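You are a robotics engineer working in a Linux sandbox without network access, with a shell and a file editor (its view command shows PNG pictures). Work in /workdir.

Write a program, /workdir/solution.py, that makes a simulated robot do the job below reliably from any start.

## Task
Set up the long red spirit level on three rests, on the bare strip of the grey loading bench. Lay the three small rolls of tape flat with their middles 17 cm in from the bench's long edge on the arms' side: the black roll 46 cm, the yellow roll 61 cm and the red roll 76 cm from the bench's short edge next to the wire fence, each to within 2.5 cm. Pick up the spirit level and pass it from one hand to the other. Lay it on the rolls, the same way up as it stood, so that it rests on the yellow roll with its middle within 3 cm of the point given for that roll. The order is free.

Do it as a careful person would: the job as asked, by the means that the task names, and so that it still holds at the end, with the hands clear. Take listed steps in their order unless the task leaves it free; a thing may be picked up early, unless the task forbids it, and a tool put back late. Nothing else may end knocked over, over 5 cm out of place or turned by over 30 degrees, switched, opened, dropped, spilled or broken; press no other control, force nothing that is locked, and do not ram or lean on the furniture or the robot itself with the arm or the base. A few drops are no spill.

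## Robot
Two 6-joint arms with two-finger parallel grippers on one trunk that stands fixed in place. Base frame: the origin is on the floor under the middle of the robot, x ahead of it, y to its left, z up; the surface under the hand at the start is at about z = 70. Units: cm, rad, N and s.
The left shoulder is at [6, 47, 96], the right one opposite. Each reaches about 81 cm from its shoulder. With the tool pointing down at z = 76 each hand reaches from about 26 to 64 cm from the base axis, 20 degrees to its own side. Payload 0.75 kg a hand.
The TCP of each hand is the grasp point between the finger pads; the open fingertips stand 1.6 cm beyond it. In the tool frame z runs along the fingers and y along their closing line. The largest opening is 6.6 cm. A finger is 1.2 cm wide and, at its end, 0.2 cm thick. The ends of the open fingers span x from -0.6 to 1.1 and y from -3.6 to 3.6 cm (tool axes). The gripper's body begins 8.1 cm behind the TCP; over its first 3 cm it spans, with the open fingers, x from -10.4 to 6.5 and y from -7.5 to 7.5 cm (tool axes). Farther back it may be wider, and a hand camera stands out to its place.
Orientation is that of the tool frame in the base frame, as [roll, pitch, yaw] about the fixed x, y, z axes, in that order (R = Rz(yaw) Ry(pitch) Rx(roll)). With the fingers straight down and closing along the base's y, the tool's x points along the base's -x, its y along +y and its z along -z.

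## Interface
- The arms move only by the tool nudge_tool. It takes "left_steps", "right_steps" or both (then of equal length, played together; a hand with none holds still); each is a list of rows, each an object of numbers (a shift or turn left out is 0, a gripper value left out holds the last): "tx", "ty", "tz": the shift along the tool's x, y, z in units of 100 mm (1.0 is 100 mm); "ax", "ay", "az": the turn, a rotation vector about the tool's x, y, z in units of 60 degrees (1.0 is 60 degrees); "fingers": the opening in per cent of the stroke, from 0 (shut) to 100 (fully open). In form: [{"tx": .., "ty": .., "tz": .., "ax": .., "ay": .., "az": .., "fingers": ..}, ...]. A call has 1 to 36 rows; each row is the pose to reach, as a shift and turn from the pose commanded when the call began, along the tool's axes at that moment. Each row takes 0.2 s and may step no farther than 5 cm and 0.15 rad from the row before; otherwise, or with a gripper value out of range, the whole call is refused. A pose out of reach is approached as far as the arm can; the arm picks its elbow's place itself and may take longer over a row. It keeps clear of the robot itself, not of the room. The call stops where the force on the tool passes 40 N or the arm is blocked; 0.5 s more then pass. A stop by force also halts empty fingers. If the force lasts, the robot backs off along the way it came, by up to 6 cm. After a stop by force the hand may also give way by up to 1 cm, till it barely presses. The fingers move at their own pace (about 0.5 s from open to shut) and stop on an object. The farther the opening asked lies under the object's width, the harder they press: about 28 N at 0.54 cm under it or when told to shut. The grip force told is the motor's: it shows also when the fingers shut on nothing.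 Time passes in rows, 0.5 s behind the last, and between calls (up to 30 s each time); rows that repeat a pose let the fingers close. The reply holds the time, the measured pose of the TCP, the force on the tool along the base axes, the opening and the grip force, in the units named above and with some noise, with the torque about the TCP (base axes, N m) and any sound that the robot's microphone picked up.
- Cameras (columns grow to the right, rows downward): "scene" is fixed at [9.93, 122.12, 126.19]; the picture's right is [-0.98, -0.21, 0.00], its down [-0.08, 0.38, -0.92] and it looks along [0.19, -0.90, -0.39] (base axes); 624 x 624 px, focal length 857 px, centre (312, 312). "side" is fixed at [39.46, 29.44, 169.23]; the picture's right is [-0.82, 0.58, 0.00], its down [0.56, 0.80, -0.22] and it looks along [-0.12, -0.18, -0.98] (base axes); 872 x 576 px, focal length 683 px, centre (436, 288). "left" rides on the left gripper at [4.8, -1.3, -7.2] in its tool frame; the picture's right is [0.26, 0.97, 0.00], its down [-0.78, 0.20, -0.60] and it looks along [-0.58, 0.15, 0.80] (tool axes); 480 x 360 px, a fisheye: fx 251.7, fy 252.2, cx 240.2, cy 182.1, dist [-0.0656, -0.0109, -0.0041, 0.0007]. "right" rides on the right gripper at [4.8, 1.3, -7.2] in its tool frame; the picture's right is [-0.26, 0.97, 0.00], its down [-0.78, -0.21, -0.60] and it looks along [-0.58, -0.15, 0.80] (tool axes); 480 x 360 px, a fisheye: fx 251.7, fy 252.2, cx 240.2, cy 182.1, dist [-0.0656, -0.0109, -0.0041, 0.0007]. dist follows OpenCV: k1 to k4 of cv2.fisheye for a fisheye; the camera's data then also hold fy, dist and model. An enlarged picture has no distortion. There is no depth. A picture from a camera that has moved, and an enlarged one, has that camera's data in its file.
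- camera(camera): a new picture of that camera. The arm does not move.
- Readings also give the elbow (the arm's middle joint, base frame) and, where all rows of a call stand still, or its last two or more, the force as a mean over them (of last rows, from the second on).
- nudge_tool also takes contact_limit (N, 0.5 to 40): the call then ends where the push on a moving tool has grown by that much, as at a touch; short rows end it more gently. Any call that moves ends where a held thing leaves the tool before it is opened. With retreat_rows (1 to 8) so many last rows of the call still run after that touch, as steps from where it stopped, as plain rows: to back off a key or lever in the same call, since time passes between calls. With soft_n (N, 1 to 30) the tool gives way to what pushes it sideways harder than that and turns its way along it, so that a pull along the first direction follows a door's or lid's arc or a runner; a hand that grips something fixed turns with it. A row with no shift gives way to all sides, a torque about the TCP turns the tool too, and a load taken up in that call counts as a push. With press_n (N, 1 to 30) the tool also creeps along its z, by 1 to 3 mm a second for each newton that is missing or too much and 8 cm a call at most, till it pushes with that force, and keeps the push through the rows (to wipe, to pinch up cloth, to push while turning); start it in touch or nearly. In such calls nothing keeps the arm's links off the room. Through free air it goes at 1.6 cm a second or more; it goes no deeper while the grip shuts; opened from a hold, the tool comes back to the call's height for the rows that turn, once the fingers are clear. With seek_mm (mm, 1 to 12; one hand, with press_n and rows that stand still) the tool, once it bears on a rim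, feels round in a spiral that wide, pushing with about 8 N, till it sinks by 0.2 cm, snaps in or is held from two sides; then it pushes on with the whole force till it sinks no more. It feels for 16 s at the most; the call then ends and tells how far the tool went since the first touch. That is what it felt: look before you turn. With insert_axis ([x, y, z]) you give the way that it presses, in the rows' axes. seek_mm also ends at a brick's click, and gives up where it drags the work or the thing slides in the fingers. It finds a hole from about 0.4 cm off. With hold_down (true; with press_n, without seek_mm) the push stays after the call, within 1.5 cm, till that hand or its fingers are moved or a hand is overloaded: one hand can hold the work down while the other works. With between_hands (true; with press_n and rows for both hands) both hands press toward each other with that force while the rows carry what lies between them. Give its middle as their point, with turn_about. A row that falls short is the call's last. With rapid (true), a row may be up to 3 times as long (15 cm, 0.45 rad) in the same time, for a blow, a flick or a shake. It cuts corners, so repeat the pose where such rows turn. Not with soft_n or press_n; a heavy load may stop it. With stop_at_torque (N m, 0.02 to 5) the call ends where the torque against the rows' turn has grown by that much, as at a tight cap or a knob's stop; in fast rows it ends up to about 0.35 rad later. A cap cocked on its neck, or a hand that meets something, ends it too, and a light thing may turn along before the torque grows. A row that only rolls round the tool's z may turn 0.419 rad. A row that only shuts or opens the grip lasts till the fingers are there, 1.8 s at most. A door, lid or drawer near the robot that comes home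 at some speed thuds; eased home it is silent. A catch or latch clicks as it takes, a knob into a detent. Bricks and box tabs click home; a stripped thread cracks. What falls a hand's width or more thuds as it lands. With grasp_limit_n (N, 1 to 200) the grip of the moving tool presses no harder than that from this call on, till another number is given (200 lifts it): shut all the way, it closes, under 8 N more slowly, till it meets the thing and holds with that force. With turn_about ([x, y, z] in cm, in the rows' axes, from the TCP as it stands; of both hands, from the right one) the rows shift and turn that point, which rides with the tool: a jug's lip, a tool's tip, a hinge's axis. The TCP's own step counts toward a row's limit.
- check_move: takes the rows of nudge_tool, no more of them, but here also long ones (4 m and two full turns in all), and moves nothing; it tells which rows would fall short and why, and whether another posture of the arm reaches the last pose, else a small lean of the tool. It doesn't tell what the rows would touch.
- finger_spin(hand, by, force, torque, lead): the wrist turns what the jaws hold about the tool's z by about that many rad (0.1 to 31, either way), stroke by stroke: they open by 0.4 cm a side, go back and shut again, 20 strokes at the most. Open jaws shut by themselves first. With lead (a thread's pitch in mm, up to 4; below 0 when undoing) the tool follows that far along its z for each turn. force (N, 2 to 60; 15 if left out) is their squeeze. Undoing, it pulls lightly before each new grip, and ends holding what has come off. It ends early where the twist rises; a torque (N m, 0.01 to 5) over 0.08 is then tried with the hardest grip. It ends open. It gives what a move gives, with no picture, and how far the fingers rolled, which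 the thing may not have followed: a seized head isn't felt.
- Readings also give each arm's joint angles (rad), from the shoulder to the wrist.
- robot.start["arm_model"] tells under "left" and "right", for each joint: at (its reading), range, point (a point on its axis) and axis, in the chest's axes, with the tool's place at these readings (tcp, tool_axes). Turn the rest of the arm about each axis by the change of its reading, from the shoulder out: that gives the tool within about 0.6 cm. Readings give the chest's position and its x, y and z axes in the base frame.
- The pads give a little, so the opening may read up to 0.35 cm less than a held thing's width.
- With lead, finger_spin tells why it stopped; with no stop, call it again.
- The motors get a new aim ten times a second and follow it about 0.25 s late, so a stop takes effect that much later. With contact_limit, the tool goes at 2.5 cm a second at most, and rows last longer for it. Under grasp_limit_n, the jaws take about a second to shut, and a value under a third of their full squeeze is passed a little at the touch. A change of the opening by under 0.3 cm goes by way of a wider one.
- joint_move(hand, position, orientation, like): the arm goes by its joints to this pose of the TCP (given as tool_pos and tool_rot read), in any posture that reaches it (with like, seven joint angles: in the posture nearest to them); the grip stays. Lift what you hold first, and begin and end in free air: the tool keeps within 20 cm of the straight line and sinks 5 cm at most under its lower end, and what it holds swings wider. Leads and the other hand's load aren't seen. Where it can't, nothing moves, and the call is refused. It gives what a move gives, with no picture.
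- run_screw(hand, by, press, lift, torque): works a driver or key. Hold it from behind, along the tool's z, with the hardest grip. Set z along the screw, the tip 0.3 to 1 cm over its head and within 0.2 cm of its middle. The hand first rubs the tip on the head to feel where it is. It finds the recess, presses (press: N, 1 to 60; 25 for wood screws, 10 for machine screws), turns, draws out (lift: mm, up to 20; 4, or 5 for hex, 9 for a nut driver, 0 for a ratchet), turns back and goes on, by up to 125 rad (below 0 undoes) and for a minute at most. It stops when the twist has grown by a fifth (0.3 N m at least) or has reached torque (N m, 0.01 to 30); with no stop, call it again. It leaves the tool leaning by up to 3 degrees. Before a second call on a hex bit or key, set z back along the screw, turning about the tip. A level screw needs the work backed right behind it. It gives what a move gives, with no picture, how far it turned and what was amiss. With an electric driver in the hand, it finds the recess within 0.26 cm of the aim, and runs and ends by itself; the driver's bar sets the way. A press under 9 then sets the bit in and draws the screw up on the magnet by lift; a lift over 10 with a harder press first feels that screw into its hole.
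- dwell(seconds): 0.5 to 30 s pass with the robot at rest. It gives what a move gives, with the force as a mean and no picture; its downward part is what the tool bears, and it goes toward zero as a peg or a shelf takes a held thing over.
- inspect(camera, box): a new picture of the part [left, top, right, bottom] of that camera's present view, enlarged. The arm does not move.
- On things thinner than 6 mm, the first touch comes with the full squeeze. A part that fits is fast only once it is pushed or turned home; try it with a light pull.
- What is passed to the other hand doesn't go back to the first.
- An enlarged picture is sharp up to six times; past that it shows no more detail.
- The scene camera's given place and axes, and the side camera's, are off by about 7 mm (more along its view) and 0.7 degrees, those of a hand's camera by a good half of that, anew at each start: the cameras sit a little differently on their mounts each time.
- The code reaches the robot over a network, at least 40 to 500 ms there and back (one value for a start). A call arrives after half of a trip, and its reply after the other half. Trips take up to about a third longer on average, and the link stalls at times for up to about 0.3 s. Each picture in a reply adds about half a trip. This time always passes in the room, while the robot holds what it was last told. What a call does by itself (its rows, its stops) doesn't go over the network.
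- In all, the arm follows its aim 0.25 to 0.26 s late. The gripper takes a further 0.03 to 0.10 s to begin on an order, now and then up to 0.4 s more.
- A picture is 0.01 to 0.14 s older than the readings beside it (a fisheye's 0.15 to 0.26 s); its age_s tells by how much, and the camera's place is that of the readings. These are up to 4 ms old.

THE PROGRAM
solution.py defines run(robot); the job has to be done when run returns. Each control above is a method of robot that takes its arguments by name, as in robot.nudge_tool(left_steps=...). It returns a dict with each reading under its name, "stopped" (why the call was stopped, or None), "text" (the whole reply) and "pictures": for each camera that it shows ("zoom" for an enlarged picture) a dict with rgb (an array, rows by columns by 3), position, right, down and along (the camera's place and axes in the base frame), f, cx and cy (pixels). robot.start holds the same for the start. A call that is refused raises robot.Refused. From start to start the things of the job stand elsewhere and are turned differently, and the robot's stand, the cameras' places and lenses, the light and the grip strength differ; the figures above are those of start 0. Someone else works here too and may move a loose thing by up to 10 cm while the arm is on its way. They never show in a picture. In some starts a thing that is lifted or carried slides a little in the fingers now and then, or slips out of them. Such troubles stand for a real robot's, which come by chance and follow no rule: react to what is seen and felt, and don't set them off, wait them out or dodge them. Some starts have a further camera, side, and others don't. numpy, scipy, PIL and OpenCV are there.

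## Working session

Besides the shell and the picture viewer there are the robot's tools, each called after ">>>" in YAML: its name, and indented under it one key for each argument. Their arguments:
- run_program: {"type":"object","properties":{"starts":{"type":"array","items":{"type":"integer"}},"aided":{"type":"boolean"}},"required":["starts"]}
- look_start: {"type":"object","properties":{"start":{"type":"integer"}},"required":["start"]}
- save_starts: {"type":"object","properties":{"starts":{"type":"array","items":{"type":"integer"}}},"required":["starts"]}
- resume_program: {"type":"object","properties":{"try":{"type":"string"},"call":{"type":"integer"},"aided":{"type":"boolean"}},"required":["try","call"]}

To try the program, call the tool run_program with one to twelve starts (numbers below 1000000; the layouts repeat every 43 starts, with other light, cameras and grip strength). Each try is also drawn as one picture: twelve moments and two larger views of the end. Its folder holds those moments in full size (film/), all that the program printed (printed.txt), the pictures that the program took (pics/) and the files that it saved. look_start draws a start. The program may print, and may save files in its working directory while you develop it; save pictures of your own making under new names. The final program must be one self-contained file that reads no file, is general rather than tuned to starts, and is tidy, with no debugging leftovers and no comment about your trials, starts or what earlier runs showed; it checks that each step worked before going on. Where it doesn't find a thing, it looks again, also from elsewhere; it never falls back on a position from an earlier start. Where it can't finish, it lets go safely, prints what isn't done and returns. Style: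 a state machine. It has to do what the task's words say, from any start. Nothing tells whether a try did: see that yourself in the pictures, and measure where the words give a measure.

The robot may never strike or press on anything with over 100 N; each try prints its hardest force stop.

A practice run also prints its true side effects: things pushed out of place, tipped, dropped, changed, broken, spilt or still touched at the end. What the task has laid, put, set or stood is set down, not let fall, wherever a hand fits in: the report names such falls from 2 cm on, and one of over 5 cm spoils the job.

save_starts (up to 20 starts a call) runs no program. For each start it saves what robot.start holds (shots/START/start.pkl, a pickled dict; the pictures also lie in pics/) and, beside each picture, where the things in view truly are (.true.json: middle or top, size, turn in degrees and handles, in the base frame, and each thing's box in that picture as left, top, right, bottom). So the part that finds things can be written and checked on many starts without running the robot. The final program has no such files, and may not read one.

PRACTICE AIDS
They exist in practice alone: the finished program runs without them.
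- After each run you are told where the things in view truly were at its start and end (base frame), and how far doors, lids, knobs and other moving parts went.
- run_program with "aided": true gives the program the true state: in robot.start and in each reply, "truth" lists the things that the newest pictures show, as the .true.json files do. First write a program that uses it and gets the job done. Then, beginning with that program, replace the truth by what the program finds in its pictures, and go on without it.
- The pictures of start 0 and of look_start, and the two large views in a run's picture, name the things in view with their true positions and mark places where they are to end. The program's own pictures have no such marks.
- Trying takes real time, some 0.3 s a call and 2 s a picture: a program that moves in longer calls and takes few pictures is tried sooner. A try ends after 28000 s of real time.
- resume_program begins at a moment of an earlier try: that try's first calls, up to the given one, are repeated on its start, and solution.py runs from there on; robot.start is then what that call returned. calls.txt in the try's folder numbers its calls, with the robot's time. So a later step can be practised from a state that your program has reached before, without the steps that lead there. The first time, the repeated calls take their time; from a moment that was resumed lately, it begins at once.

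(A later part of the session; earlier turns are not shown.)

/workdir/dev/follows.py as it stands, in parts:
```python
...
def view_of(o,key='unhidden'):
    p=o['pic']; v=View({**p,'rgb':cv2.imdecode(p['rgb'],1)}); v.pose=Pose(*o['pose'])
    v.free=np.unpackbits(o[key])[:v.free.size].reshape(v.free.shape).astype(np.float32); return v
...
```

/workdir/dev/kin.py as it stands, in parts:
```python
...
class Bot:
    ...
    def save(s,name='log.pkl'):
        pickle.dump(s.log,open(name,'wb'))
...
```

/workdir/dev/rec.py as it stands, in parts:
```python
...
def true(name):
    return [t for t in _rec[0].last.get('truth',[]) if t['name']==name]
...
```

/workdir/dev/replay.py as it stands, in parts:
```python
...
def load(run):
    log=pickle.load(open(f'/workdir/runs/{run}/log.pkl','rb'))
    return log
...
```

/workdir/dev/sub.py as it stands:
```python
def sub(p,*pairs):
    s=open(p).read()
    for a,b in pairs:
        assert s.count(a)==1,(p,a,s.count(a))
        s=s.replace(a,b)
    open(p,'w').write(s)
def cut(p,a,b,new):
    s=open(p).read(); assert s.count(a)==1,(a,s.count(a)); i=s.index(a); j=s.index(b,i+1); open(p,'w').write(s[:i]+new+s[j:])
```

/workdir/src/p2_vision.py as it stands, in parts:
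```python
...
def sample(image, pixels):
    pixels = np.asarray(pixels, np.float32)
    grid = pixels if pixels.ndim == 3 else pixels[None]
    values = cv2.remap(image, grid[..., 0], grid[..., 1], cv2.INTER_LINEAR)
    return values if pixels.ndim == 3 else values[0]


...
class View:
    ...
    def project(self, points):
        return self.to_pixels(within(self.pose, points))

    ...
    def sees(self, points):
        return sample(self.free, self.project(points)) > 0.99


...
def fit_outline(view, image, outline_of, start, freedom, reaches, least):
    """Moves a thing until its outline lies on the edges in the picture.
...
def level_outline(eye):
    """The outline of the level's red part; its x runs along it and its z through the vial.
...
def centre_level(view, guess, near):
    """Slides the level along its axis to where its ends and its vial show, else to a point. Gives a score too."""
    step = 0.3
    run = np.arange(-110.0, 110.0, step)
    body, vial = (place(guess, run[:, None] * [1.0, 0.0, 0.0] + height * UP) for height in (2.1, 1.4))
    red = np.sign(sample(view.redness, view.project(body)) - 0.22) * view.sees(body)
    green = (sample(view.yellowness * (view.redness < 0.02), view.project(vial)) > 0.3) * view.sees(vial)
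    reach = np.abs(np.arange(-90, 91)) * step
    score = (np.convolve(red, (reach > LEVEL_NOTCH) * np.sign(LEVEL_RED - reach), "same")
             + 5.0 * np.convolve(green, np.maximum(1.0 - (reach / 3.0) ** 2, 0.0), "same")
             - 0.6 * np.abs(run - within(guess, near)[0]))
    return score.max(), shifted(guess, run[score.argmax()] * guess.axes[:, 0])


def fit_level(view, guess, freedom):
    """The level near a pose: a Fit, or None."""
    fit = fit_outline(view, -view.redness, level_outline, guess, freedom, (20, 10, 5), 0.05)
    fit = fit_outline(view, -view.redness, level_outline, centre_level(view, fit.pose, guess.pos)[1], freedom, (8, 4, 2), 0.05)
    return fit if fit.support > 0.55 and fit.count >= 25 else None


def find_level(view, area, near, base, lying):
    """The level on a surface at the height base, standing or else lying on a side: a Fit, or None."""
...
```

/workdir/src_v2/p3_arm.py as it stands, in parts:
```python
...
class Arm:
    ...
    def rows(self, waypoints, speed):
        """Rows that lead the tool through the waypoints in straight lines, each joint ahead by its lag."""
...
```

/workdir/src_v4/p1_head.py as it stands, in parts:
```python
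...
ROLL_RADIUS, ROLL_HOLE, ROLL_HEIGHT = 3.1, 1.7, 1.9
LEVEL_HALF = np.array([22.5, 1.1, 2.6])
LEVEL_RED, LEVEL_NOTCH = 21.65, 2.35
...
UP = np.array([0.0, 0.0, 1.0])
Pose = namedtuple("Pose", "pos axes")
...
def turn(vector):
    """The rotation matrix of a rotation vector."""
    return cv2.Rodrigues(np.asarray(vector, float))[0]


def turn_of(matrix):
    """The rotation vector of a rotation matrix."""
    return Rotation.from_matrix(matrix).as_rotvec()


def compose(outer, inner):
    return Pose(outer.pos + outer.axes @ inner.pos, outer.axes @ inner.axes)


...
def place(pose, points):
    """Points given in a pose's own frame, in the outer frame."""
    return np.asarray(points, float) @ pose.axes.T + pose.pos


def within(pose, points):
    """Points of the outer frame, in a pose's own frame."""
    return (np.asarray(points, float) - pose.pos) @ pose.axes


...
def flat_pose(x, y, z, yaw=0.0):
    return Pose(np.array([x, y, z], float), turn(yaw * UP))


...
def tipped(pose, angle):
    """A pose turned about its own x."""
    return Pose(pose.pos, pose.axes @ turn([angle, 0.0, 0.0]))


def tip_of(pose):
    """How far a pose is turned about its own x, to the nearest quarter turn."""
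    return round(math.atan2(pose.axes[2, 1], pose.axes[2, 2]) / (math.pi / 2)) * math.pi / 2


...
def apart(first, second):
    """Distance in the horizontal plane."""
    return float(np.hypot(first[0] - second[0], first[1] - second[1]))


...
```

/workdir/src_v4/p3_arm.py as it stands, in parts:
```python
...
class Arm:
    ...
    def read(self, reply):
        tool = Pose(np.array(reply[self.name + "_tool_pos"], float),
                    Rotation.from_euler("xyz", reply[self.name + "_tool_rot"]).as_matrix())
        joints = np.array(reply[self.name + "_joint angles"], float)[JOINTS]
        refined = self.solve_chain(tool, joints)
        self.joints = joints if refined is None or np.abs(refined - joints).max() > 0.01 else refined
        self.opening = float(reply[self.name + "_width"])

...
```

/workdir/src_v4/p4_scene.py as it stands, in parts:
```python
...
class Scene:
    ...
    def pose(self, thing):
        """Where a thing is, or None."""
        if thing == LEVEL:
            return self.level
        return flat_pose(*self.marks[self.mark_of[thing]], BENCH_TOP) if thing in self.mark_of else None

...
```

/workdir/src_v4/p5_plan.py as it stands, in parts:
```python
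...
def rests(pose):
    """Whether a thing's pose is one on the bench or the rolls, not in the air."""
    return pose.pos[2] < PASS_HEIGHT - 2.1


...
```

```bash
cd /workdir && sed -i "s/^EDGE_ON = .*/EDGE_ON = 0.02/" src/p2_vision.py && cat > /tmp/d.py <<'E'
exec(open('dev/follows.py').read().split("if __name__")[0])
for run,i in(('015_start215',102),('019_start322',119)):
    rng=np.random.default_rng(0)
    o=[o for o in pickle.load(open(f'runs/{run}/v3.pkl','rb')) if o['i']==i][0]; t=[t for t in o['truth'] if t['name']=='spirit level'][0]; v=view_of(o); true=flat_pose(*t['centre'],math.radians(t['yaw']%180)); fr=[1.0,0.5,0.3,0.03,0.03,0.03]
    for k in range(8):
        g=compose(true,Pose(rng.normal(0,[0.7,0.3,0.25]),turn(rng.normal(0,0.012,3))))
        f1=fit_outline(v,-v.redness,level_outline,g,fr,(20,10,5),0.05); sc,c=centre_level(v,f1.pose,g.pos); f2=fit_outline(v,-v.redness,level_outline,c,fr,(8,4,2),0.05)
        print(within(true,g.pos),*[f'{f.support:.2f} {f.count} {within(true,f.pose.pos)} {np.degrees(turn_of(true.axes.T@f.pose.axes))} |' for f in (f1,f2)],within(true,c.pos))
E
python /tmp/d.py
```

```text
[ 0.09 -0.04  0.16] 0.83 68 [ 0.1  -1.11  0.02] [-1.49  0.09 -0.15] | 0.84 69 [ 0.1  -1.12 -0.01] [-1.58 -0.06 -0.13] | [ 0.2  -1.11  0.02]
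[ 0.91  0.28 -0.18] 0.84 69 [ 0.07 -1.11 -0.11] [-1.56 -0.41 -0.17] | 0.83 68 [ 0.08 -1.12 -0.1 ] [-1.62 -0.35 -0.13] | [ 0.17 -1.11 -0.11]
[-1.63 -0.07 -0.31] 0.87 46 [ 0.07 -1.05 -0.19] [-0.46 -0.67 -0.2 ] | 0.84 69 [ 0.08 -1.11 -0.14] [-1.59 -0.52 -0.15] | [ 0.17 -1.05 -0.19]
[ 0.29  0.31 -0.03] 0.17 12 [0.33 0.92 0.03] [-3.3   0.64 -6.29] | 0.17 10 [0.11 1.05 0.1 ] [-4.9   0.17 -7.06] | [0.73 0.87 0.03]
[ 0.63  0.03 -0.19] 0.82 67 [ 0.09 -1.11 -0.1 ] [-1.54 -0.35 -0.16] | 0.84 69 [ 0.09 -1.12 -0.09] [-1.62 -0.33 -0.13] | [ 0.19 -1.11 -0.1 ]
[-0.71 -0.06 -0.04] 0.83 68 [ 0.09 -1.11 -0.03] [-1.49 -0.12 -0.15] | 0.84 69 [ 0.09 -1.11 -0.05] [-1.61 -0.18 -0.14] | [ 0.19 -1.11 -0.03]
[-0.46 -0.04  0.2 ] 0.83 68 [ 0.09 -1.11  0.01] [-1.46  0.11 -0.15] | 0.84 69 [ 0.1  -1.12 -0.02] [-1.59 -0.07 -0.13] | [ 0.19 -1.11  0.01]
[0.94 0.23 0.07] 0.14 8 [0.13 0.91 0.21] [-3.46  0.45 -6.54] | 0.21 12 [-0.16  1.1   0.27] [-5.16 -0.06 -7.31] | [0.53 0.87 0.2 ]
[ 0.09 -0.04  0.16] 0.86 71 [-1.04 -0.84  0.15] [-2.43  0.1  -1.35] | 0.88 73 [-1.04 -0.85  0.17] [-2.59  0.17 -1.33] | [-0.65 -0.85  0.15]
[ 0.91  0.28 -0.18] 0.84 70 [-0.86 -0.85  0.  ] [-2.64  0.13 -1.37] | 0.87 72 [-1.04 -0.86  0.11] [-2.61 -0.03 -1.3 ] | [-1.06 -0.84  0.  ]
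[-1.63 -0.07 -0.31] 0.86 71 [-1.06 -0.84 -0.02] [-2.51 -0.47 -1.37] | 0.87 72 [-1.05 -0.86  0.07] [-2.61 -0.17 -1.3 ] | [-0.96 -0.84 -0.02]
[ 0.29  0.31 -0.03] 0.84 70 [-1.05 -0.84  0.06] [-2.43 -0.21 -1.36] | 0.87 72 [-1.04 -0.86  0.12] [-2.6   0.01 -1.3 ] | [-0.65 -0.85  0.06]
[ 0.63  0.03 -0.19] 0.88 73 [-1.05 -0.84  0.01] [-2.46 -0.36 -1.38] | 0.87 72 [-1.04 -0.86  0.09] [-2.61 -0.1  -1.3 ] | [-0.65 -0.85  0.01]
[-0.71 -0.06 -0.04] 0.84 70 [-1.05 -0.84  0.09] [-2.45 -0.09 -1.36] | 0.88 73 [-1.04 -0.86  0.14] [-2.6   0.06 -1.31] | [-0.65 -0.85  0.09]
[-0.46 -0.04  0.2 ] 0.86 71 [-1.05 -0.84  0.15] [-2.43  0.1  -1.35] | 0.87 72 [-1.04 -0.85  0.17] [-2.58  0.17 -1.32] | [-0.65 -0.85  0.15]
[0.94 0.23 0.07] 0.07 6 [1.09 0.44 0.08] [ 0.1  0.4 -9.7] | 0.09 7 [-4.69  1.59  0.11] [  0.28   0.47 -10.06] | [-4.72  1.44  0.12]
```

```bash
cd /workdir && sed -i 's/guess, freedom, (20, 10, 5), 0.05)/guess, freedom, (30, 15, 7), 0.05)/' src/p2_vision.py && export OMP_NUM_THREADS=1 OPENBLAS_NUM_THREADS=1 && python dev/follows.py && cat > dev/rests.py <<'E'
# the four ways that the level may rest, fitted to each stored picture after the survey
import sys,pickle,glob; exec(open('dev/follows.py').read().split("def one")[0])
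def one(f):
    res=[]
    for n,o in enumerate(pickle.load(open(f,'rb'))):
        lv=[t for t in o['truth'] if t['name']=='spirit level']
        if o['follow'] or not lv or (n<12 and n%3): continue
        t=lv[0]; v=view_of(o); fits=[]
        for base,lying in itertools.product((70.0,71.9),(False,True)):
            fit=find_level(v,o['area'],np.array(t['centre']),base,lying); fits.append(fit and (tuple(fit.pose),fit.support,fit.count))
        res.append(dict(run=o['run'],i=o['i'],t=t,fits=fits,cam=v.pose.pos,rolls=[x['centre'] for x in o['truth'] if x['name']=='insulating tape']))
    return res
if __name__=='__main__':
    with Pool(2) as p: R=sum(p.map(one,sorted(glob.glob('runs/*/v3.pkl')),1),[])
    pickle.dump(R,open('my/rests.pkl','wb')); print(len(R))
E
time python dev/rests.py
```

```text
352 failed Counter()
[ 0.73 43.   -1.05 -1.12 -0.33 -2.74 -2.56 -1.38]
[ 0.78 47.51 -1.04 -1.11 -0.11 -2.61 -2.26 -1.32]
[ 0.8  64.   -0.68 -0.86  0.01 -1.57 -1.55 -0.91]
[ 0.93 76.    0.07 -0.05  0.21  0.37  0.07  0.12]
[ 0.96 80.    0.64  0.72  0.5   1.91  1.06  0.85]
[ 0.98 81.    0.92  0.83  0.67  2.08  1.66  0.96]
[ 1.   82.    0.93  0.83  0.78  2.11  1.92  0.97]
scatter in a picture [0.01 0.01 0.06 0.15 0.17 0.02] [0.11 0.07 0.33 1.29 0.49 0.08]
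941
real	0m49.598s
user	1m36.794s
sys	0m0.554s
```

```bash
cd /workdir && cat > dev/rests2.py <<'E'
import sys,pickle,glob; exec(open('dev/follows.py').read().split("def one")[0])
R=pickle.load(open('my/rests.pkl','rb')); import collections; C=collections.Counter(); rows=[]
for r in R:
    t=r['t']; lying=t['tilt']>45; up=t['foot_top_z'][0]>71; k=2*up+lying
    if 8<t['tilt']<80: C['odd']+=1; continue
    def phys(j,f):
        p=Pose(*f[0]); flat=tipped(p,-tip_of(p)); hw=LEVEL_HALF[2 if j%2 else 1]
        d=[np.abs(within(flat,c)[:2]) for c in r['rolls']]
        under=any(a<22.5 and b<2.5 for a,b in d); overlap=any(a<22.5 and b<ROLL_RADIUS+hw-1.2 for a,b in d)
        return (under if j>=2 else not under), (under if j>=2 else not overlap)
    true=r['fits'][k]; C['true found' if true else 'true not found']+=1
    for j,f in enumerate(r['fits']):
        if f and j!=k:
            a,b=phys(j,f); margin=f[1]-(true[1] if true else 0)
            if a and margin>-0.05: rows.append((r['run'],r['i'],'true',k,true and (round(true[1],2),true[2]),'other',j,round(f[1],2),f[2],'strict ok' if b else 'strict rejects','dist %.0f'%np.linalg.norm(np.array(t['centre'])-r['cam']),'off %.1f'%apart(f[0][0],t['centre'])))
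print(C,len(rows))
for x in rows: print(*x)
E
python dev/rests2.py | cut -c1-150 | head -120
```

```text
Counter({'true found': 559, 'true not found': 378, 'odd': 4}) 32
014_start107 18 true 0 None other 1 0.88 53 strict rejects dist 33 off 2.6
014_start111 18 true 0 (np.float64(0.61), 48) other 1 0.72 53 strict ok dist 27 off 2.9
015_start215 127 true 2 (np.float64(0.93), 42) other 1 0.9 46 strict rejects dist 32 off 3.5
015_start220 130 true 2 (np.float64(0.77), 59) other 1 0.76 67 strict rejects dist 24 off 3.4
015_start220 134 true 2 (np.float64(1.0), 51) other 1 1.0 54 strict rejects dist 32 off 2.9
015_start241 18 true 0 (np.float64(0.65), 33) other 1 0.85 45 strict ok dist 33 off 1.3
015_start243 18 true 0 None other 1 0.7 28 strict ok dist 36 off 1.7
015_start243 125 true 2 (np.float64(0.76), 37) other 1 0.83 45 strict rejects dist 32 off 2.8
015_start25 18 true 0 (np.float64(0.65), 52) other 1 0.87 65 strict ok dist 26 off 2.9
015_start7 18 true 0 (np.float64(0.76), 38) other 1 1.0 53 strict ok dist 33 off 1.8
015_start7 128 true 2 (np.float64(0.84), 43) other 1 0.95 52 strict rejects dist 31 off 2.5
016_start219 166 true 2 (np.float64(0.96), 49) other 1 0.98 53 strict rejects dist 32 off 2.9
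016_start224 182 true 2 (np.float64(0.87), 40) other 1 0.83 43 strict rejects dist 32 off 2.9
016_start224 186 true 2 (np.float64(0.84), 41) other 1 0.94 51 strict rejects dist 31 off 2.7
017_start258 168 true 2 (np.float64(0.75), 61) other 1 0.78 62 strict rejects dist 22 off 4.4
017_start269 167 true 2 (np.float64(0.89), 41) other 1 1.0 52 strict rejects dist 32 off 2.4
017_start274 10 true 0 (np.float64(0.95), 52) other 1 0.92 36 strict ok dist 33 off 4.2
017_start274 141 true 2 (np.float64(0.85), 41) other 1 0.89 47 strict rejects dist 32 off 2.5
017_start299 173 true 2 (np.float64(0.93), 42) other 1 0.88 46 strict rejects dist 33 off 2.5
018_start274 140 true 2 (np.float64(0.67), 32) other 1 0.89 47 strict rejects dist 33 off 2.4
018_start295 150 true 2 (np.float64(0.72), 56) other 1 0.77 68 strict rejects dist 22 off 3.7
019_start311 18 true 0 (np.float64(0.86), 44) other 1 0.87 46 strict ok dist 32 off 2.1
019_start311 124 true 2 (np.float64(0.78), 39) other 1 0.98 56 strict rejects dist 31 off 3.0
019_start314 125 true 2 (np.float64(0.88), 45) other 1 0.91 50 strict rejects dist 32 off 3.4
019_start318 121 true 2 (np.float64(0.81), 62) other 1 0.76 66 strict rejects dist 24 off 2.9
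019_start320 125 true 2 (np.float64(0.98), 50) other 1 1.0 55 strict rejects dist 32 off 2.6
019_start322 18 true 0 (np.float64(0.66), 33) other 1 0.89 51 strict rejects dist 34 off 2.7
019_start324 122 true 2 (np.float64(0.92), 45) other 1 0.96 52 strict rejects dist 32 off 2.7
020_start331 128 true 2 (np.float64(0.79), 37) other 1 0.75 39 strict rejects dist 32 off 2.5
020_start336 126 true 2 (np.float64(0.66), 33) other 1 0.98 56 strict rejects dist 31 off 3.3
020_start339 124 true 2 (np.float64(0.78), 39) other 1 0.89 48 strict rejects dist 31 off 3.0
020_start340 127 true 2 (np.float64(0.91), 48) other 1 0.9 57 strict rejects dist 31 off 3.1
```

```bash
cd /workdir && cat > /tmp/d.py <<'E'
exec(open('dev/follows.py').read().split("if __name__")[0])
from PIL import Image
R=pickle.load(open('my/rests.pkl','rb')); rows=[]
for run,i,js in(('020_start336',126,(2,1)),('015_start25',18,(0,1))):
    o=[o for o in pickle.load(open(f'runs/{run}/v3.pkl','rb')) if o['i']==i][0]; r=[r for r in R if r['run']==run and r['i']==i][0]; v=view_of(o); T=[]
    for j in js:
        p=Pose(*r['fits'][j][0]); print(p.pos,r['t']['centre'],within(p,v.pose.pos))
        im=cv2.resize(cv2.imdecode(o['pic']['rgb'],1),None,fx=3,fy=3,interpolation=cv2.INTER_CUBIC)
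        px=v.project(place(p,level_outline(within(p,v.pose.pos))[0]))
        for q in px: cv2.circle(im,tuple(int(x) for x in (q*3+1).round()),2,(0,0,255),-1)
        c=(np.median(px[sample(v.free,px)>0.9],axis=0)*3).astype(int); x0=int(np.clip(c[0]-400,0,640)); y0=int(np.clip(c[1]-240,0,600)); T.append(im[y0:y0+480,x0:x0+800])
    rows.append(np.hstack(T))
Image.fromarray(np.vstack(rows)).save('my/pics.png')
E
python /tmp/d.py
```

```text
[47.99 -2.25 74.46] [47.4, -0.2, 74.5] [-19.89  12.44  18.53]
[50.56  0.57 71.09] [47.4, -0.2, 74.5] [-22.74 -21.87  14.98]
[39.2  15.62 72.56] [38.5, 15.0, 72.6] [ 7.98 16.87 18.22]
[40.7  13.04 71.14] [38.5, 15.0, 72.6] [ 10.56  19.63 -18.37]
```

View /workdir/my/pics.png

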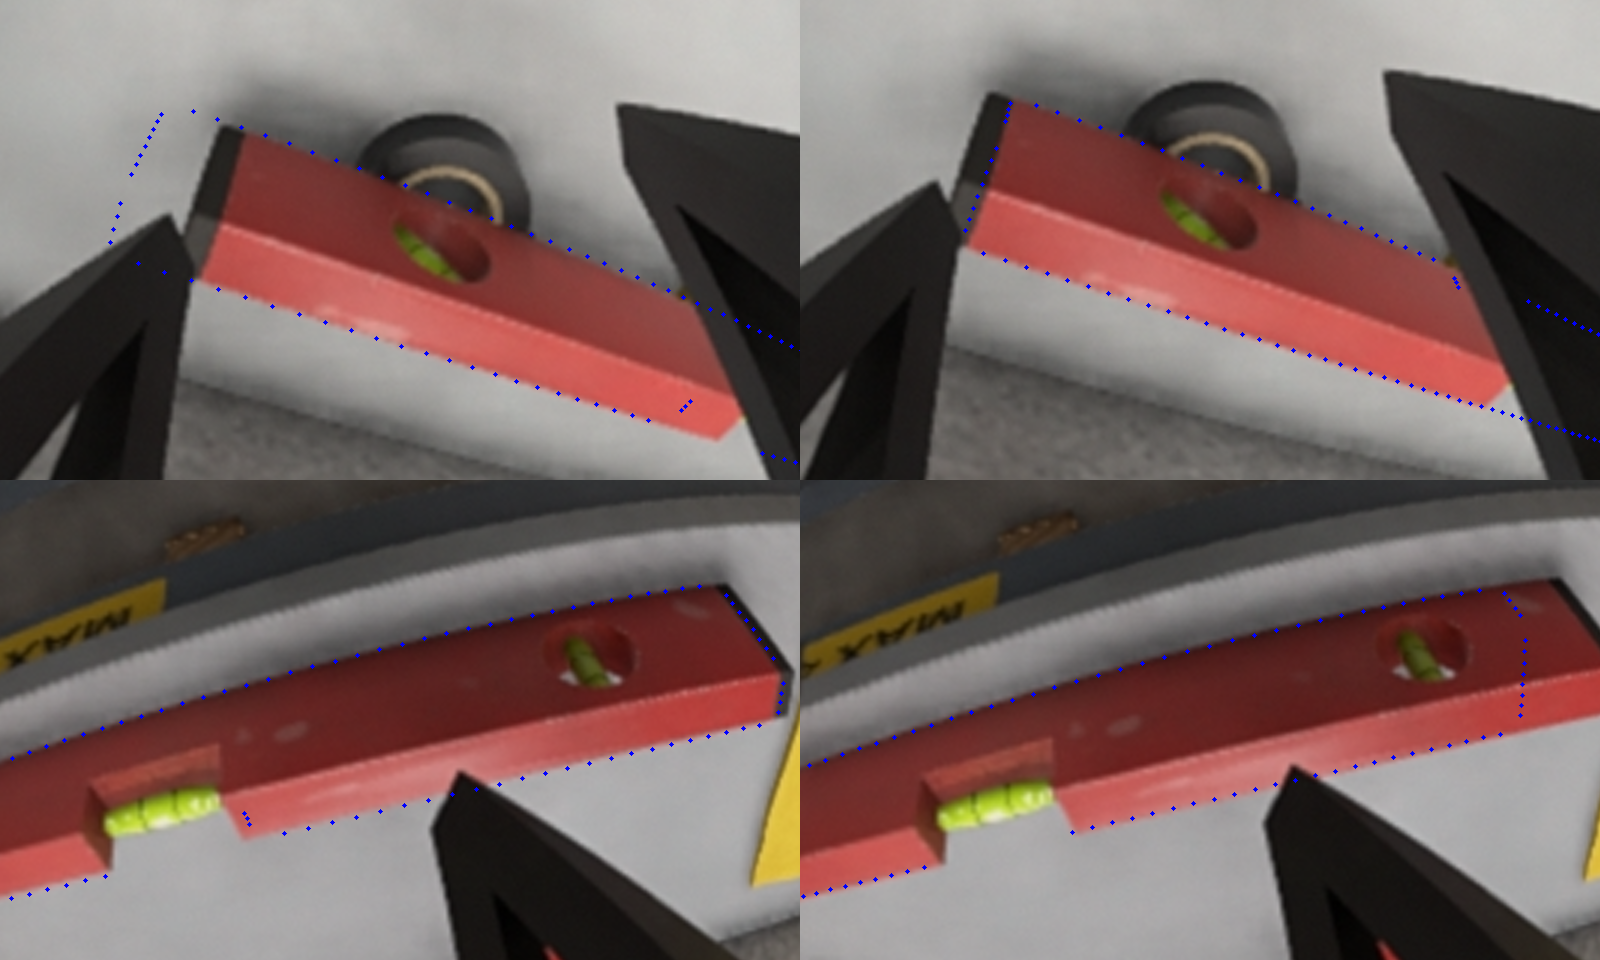

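```bash
cd /workdir && cp my/rests.pkl my/rests_old.pkl && python - <<'E'
exec(open('dev/sub.py').read())
sub('src/p2_vision.py',
('''    red = np.sign(sample(view.redness, view.project(body)) - 0.22) * view.sees(body)
''','''    red, seen = sample(view.redness, view.project(body)) > 0.22, view.sees(body)
'''),
('''    score = (np.convolve(red, (reach > LEVEL_NOTCH) * np.sign(LEVEL_RED - reach), "same")
''','''    score = (np.convolve(red & seen, np.sign(LEVEL_RED - reach), "same")
             - np.convolve(~red & seen, 2.0 * (reach > LEVEL_NOTCH) * (reach < LEVEL_RED), "same")
'''),
('''    fit = fit_outline(view, -view.redness, level_outline, guess, freedom, (30, 15, 7), 0.05)
    fit = fit_outline(view, -view.redness, level_outline, centre_level(view, fit.pose, guess.pos)[1], freedom, (8, 4, 2), 0.05)
''','''    image = view.tone[..., 1] - view.tone[..., 0]
    fit = fit_outline(view, image, level_outline, guess, freedom, (30, 15, 7), 0.05)
    fit = fit_outline(view, image, level_outline, centre_level(view, fit.pose, guess.pos)[1], freedom, (8, 4, 2), 0.05)
'''))
E
cat >> dev/rests2.py <<'E'
for name in ('my/rests_old.pkl','my/rests.pkl'):
    A=[]
    for r in pickle.load(open(name,'rb')):
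        t=r['t']; k=2*(t['foot_top_z'][0]>71)+(t['tilt']>45); f=r['fits'][k]
        if f and not 8<t['tilt']<80:
            e=within(flat_pose(*t['centre'],math.radians(t['yaw'])),f[0][0]); A.append([f[1],f[2],abs(e[0]),abs(e[1])])
    print(name,len(A),*[np.percentile(A,q,axis=0) for q in (1,10,50,90,99,100)],sep='\n  ')
E
export OMP_NUM_THREADS=1 OPENBLAS_NUM_THREADS=1; python dev/follows.py; python dev/rests.py; python dev/rests2.py | cut -c1-150
```

```text
352 failed Counter()
[ 0.73 43.   -1.07 -1.11 -0.33 -2.68 -2.86 -1.42]
[ 0.77 51.   -1.07 -1.11 -0.21 -2.48 -2.59 -1.41]
[ 0.89 65.   -0.68 -0.82 -0.17 -1.4  -1.23 -0.92]
[ 0.99 82.    0.08 -0.03  0.05  0.47  0.13  0.09]
[ 1.   83.    0.65  0.73  0.46  2.06  1.12  0.79]
[ 1.   85.    0.88  0.86  0.73  2.21  1.38  0.91]
[ 1.   85.    0.89  0.86  0.82  2.24  1.58  0.92]
scatter in a picture [0.01 0.01 0.05 0.12 0.14 0.01] [0.11 0.06 0.36 1.25 0.41 0.06]
941
Counter({'true found': 568, 'true not found': 369, 'odd': 4}) 21
014_start111 18 true 0 (np.float64(0.8), 63) other 1 0.77 57 strict ok dist 27 off 2.9
015_start220 134 true 2 (np.float64(1.0), 51) other 1 1.0 54 strict rejects dist 32 off 3.0
015_start241 67 true 0 None other 1 0.93 27 strict ok dist 21 off 14.9
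015_start243 18 true 0 (np.float64(0.71), 27) other 1 0.82 33 strict ok dist 36 off 1.9
015_start243 125 true 2 (np.float64(0.92), 45) other 1 0.87 47 strict rejects dist 32 off 2.8
015_start7 18 true 0 (np.float64(1.0), 51) other 1 0.98 52 strict ok dist 33 off 1.8
015_start7 128 true 2 (np.float64(0.94), 48) other 1 0.96 52 strict rejects dist 31 off 2.6
016_start216 10 true 0 (np.float64(0.97), 31) other 1 1.0 26 strict ok dist 29 off 3.1
016_start217 18 true 0 (np.float64(0.76), 28) other 1 0.82 32 strict ok dist 37 off 2.0
016_start219 166 true 2 (np.float64(1.0), 51) other 1 0.98 53 strict rejects dist 32 off 3.0
016_start224 186 true 2 (np.float64(0.94), 46) other 1 0.94 51 strict rejects dist 31 off 2.8
017_start269 167 true 2 (np.float64(1.0), 45) other 1 1.0 52 strict rejects dist 32 off 2.5
017_start274 10 true 0 (np.float64(0.8), 44) other 1 0.92 36 strict ok dist 33 off 4.2
017_start274 141 true 2 (np.float64(0.94), 45) other 1 0.89 48 strict rejects dist 32 off 2.5
017_start284 18 true 0 (np.float64(0.89), 47) other 1 0.85 44 strict ok dist 32 off 1.1
019_start311 18 true 0 (np.float64(0.88), 45) other 1 0.87 46 strict ok dist 32 off 2.1
019_start311 124 true 2 (np.float64(1.0), 50) other 1 1.0 51 strict rejects dist 31 off 3.1
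019_start320 125 true 2 (np.float64(1.0), 51) other 1 1.0 55 strict rejects dist 32 off 2.6
019_start322 18 true 0 (np.float64(0.87), 47) other 1 0.85 46 strict rejects dist 34 off 2.7
019_start324 122 true 2 (np.float64(1.0), 49) other 1 1.0 54 strict rejects dist 32 off 2.7
020_start336 126 true 2 (np.float64(1.0), 49) other 1 0.98 52 strict rejects dist 31 off 3.3
my/rests_old.pkl
  559
  [ 0.58 25.58  0.    0.01]
  [ 0.72 37.    0.03  0.06]
  [ 0.91 61.    0.21  0.29]
  [ 1.   84.    0.73  0.8 ]
  [  1.   113.78   2.54   1.08]
  [  1.   134.     8.76   1.42]
my/rests.pkl
  568
  [ 0.62 25.67  0.01  0.01]
  [ 0.76 41.    0.04  0.06]
  [ 0.98 62.    0.19  0.29]
  [ 1.   88.    0.67  0.79]
  [  1.   112.97   4.07   1.05]
  [  1.   155.    13.43   1.19]
```

```bash
cd /workdir && cat > /tmp/d.py <<'E'
exec(open('dev/follows.py').read().split("def one")[0])
from PIL import Image
old={(r['run'],r['i']):r for r in pickle.load(open('my/rests_old.pkl','rb'))}; T=[]
def err(r,k):
    t=r['t']; f=r['fits'][k]
    return f and (round(within(flat_pose(*t['centre'],math.radians(t['yaw'])),f[0][0])[0],1),round(f[1],2),f[2])
for r in pickle.load(open('my/rests.pkl','rb')):
    t=r['t']; k=2*(t['foot_top_z'][0]>71)+(t['tilt']>45); a,b=err(r,k),err(old[r['run'],r['i']],k)
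    if 8<t['tilt']<80: continue
    if (a and abs(a[0])>1.6) or (b and abs(b[0])>1.6): print(r['run'],r['i'],k,'new',a and [float(x) for x in a],'old',b and [float(x) for x in b])
    if (r['run'],r['i'])==('015_start241',67): k=1; a=(9,)
    if a and abs(a[0])>2.5:
        o=[o for o in pickle.load(open(f"runs/{r['run']}/v3.pkl",'rb')) if o['i']==r['i']][0]; v=view_of(o); p=Pose(*r['fits'][k][0]); im=cv2.imdecode(o['pic']['rgb'],1)
        for q in v.project(place(p,level_outline(within(p,v.pose.pos))[0])): cv2.circle(im,tuple(int(x) for x in q.round()),1,(0,0,255),-1)
        cv2.putText(im,f"{r['run']} {r['i']}",(4,16),0,0.5,(255,255,0),1); T.append(im)
T=T[:12]
while len(T)%3: T.append(0*T[0])
Image.fromarray(np.vstack([np.hstack(T[i:i+3]) for i in range(0,len(T),3)])).save('my/pics.png')
E
python /tmp/d.py
```

```text
015_start12 185 2 new [-0.3, 0.92, 47.0] old [1.8, 0.65, 32.0]
015_start220 95 0 new [2.8, 0.73, 43.0] old [0.1, 0.68, 44.0]
015_start241 3 0 new [4.6, 0.85, 62.0] old [5.2, 0.89, 65.0]
015_start241 18 0 new [-4.9, 0.58, 25.0] old [1.5, 0.65, 33.0]
016_start216 10 0 new [1.7, 0.97, 31.0] old [-0.1, 0.83, 25.0]
017_start284 3 0 new [4.4, 0.86, 54.0] old [5.0, 0.86, 54.0]
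017_start299 106 1 new [2.1, 1.0, 57.0] old [1.2, 1.0, 61.0]
017_start299 112 1 new [-2.1, 1.0, 38.0] old [1.8, 1.0, 40.0]
018_start270 205 2 new [-0.2, 0.91, 48.0] old [2.1, 0.68, 36.0]
018_start274 140 2 new [0.2, 0.96, 47.0] old [2.2, 0.67, 32.0]
019_start321 93 0 new [3.9, 1.0, 35.0] old [3.1, 0.86, 31.0]
019_start322 52 0 new [5.6, 0.87, 26.0] old [5.7, 0.83, 25.0]
019_start322 69 0 new [-13.4, 0.91, 40.0] old [8.8, 0.88, 35.0]
019_start323 90 0 new [1.9, 0.95, 62.0] old [0.8, 0.89, 56.0]
019_start324 79 0 new [5.0, 0.68, 25.0] old [5.3, 0.78, 29.0]
020_start336 67 0 new [2.1, 0.9, 26.0] old [0.9, 0.97, 29.0]
020_start336 87 0 new [1.9, 0.96, 80.0] old [1.6, 0.83, 68.0]
020_start336 126 2 new [0.7, 1.0, 49.0] old [-2.0, 0.66, 33.0]
```

View /workdir/my/pics.png

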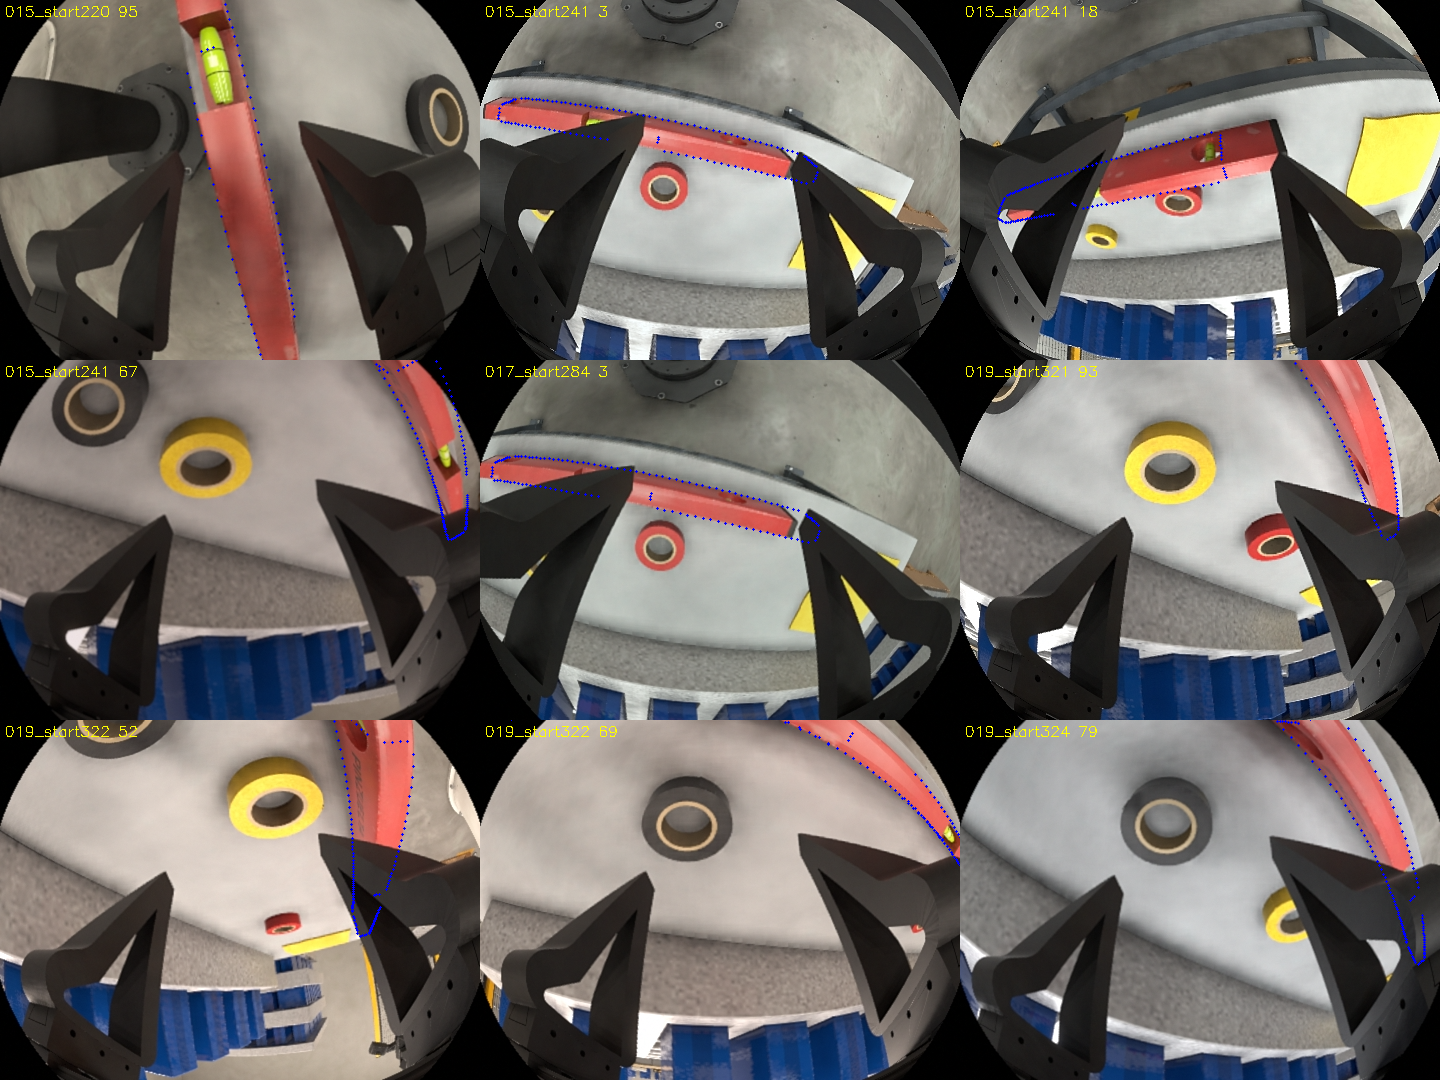

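```bash
cd /workdir && cat > /tmp/d.py <<'E'
exec(open('dev/follows.py').read().split("def one")[0])
from PIL import Image
_c=centre_level; _f=fit_outline; T=[]
for run,i in (('015_start220',95),('020_start336',87),('019_start323',90)):
    o=[o for o in pickle.load(open(f"runs/{run}/v3.pkl",'rb')) if o['i']==i][0]; v=view_of(o); t=[t for t in o['truth'] if t['name']=='spirit level'][0]; true=flat_pose(*t['centre'],math.radians(t['yaw']))
    im=cv2.resize(cv2.imdecode(o['pic']['rgb'],1),None,fx=2,fy=2)
    def centre_level(view,g,near):
        r=_c(view,g,near); print('  centre',within(true,g.pos),'->',within(true,r[1].pos),round(r[0],1)); global last; last=g; return r
    def fit_outline(*a):
        r=_f(*a); print('  fit',within(true,r.pose.pos),round(r.support,2),r.count,'eye',within(r.pose,v.pose.pos)); return r
    print(run,i); fit=find_level(v,o['area'],true.pos,70.0,False); p=fit.pose
    for h,c in((2.1,(255,255,255)),(1.4,(255,0,255))):
        for q in v.project(place(last,np.arange(-30,30,0.3)[:,None]*[1,0,0]+h*UP)): cv2.circle(im,tuple(int(x) for x in (2*q).round()),1,c,-1)
    for q in v.project(place(p,level_outline(within(p,v.pose.pos))[0])): cv2.circle(im,tuple(int(x) for x in (2*q).round()),2,(0,0,255),-1)
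    T.append(im[:,240:720])
Image.fromarray(np.hstack(T)).save('my/pics.png')
E
python /tmp/d.py
```

```text
015_start220 95
  centre [10.2  -0.12  0.  ] -> [ 0.1  -0.12  0.  ] 79.3
  fit [ 0.03 -0.2  -0.07] 0.72 47 eye [-4.18 -1.74 13.02]
  centre [ 0.03 -0.2  -0.07] -> [ 1.03 -0.2  -0.06] 74.9
  fit [ 2.77 -0.2  -0.07] 0.73 43 eye [-6.92 -1.73 13.04]
020_start336 87
  centre [ 7.7  -0.41  0.  ] -> [ 0.3  -0.41  0.  ] 85.6
  fit [ 0.57 -0.49  0.  ] 0.99 84 eye [-4.49 -0.96 13.33]
  centre [ 0.57 -0.49  0.  ] -> [ 1.57 -0.47  0.  ] 78.4
  fit [ 1.85 -0.46 -0.  ] 0.96 80 eye [-5.77 -0.97 13.34]
019_start323 90
  centre [5.8  0.43 0.  ] -> [-0.1   0.43  0.  ] 74.4
  fit [ 0.13  0.35 -0.04] 1.0 65 eye [-4.04 -1.43 12.42]
  centre [ 0.13  0.35 -0.04] -> [ 0.83  0.35 -0.04] 79.4
  fit [ 1.9   0.35 -0.05] 0.95 62 eye [-5.8  -1.44 12.43]
```

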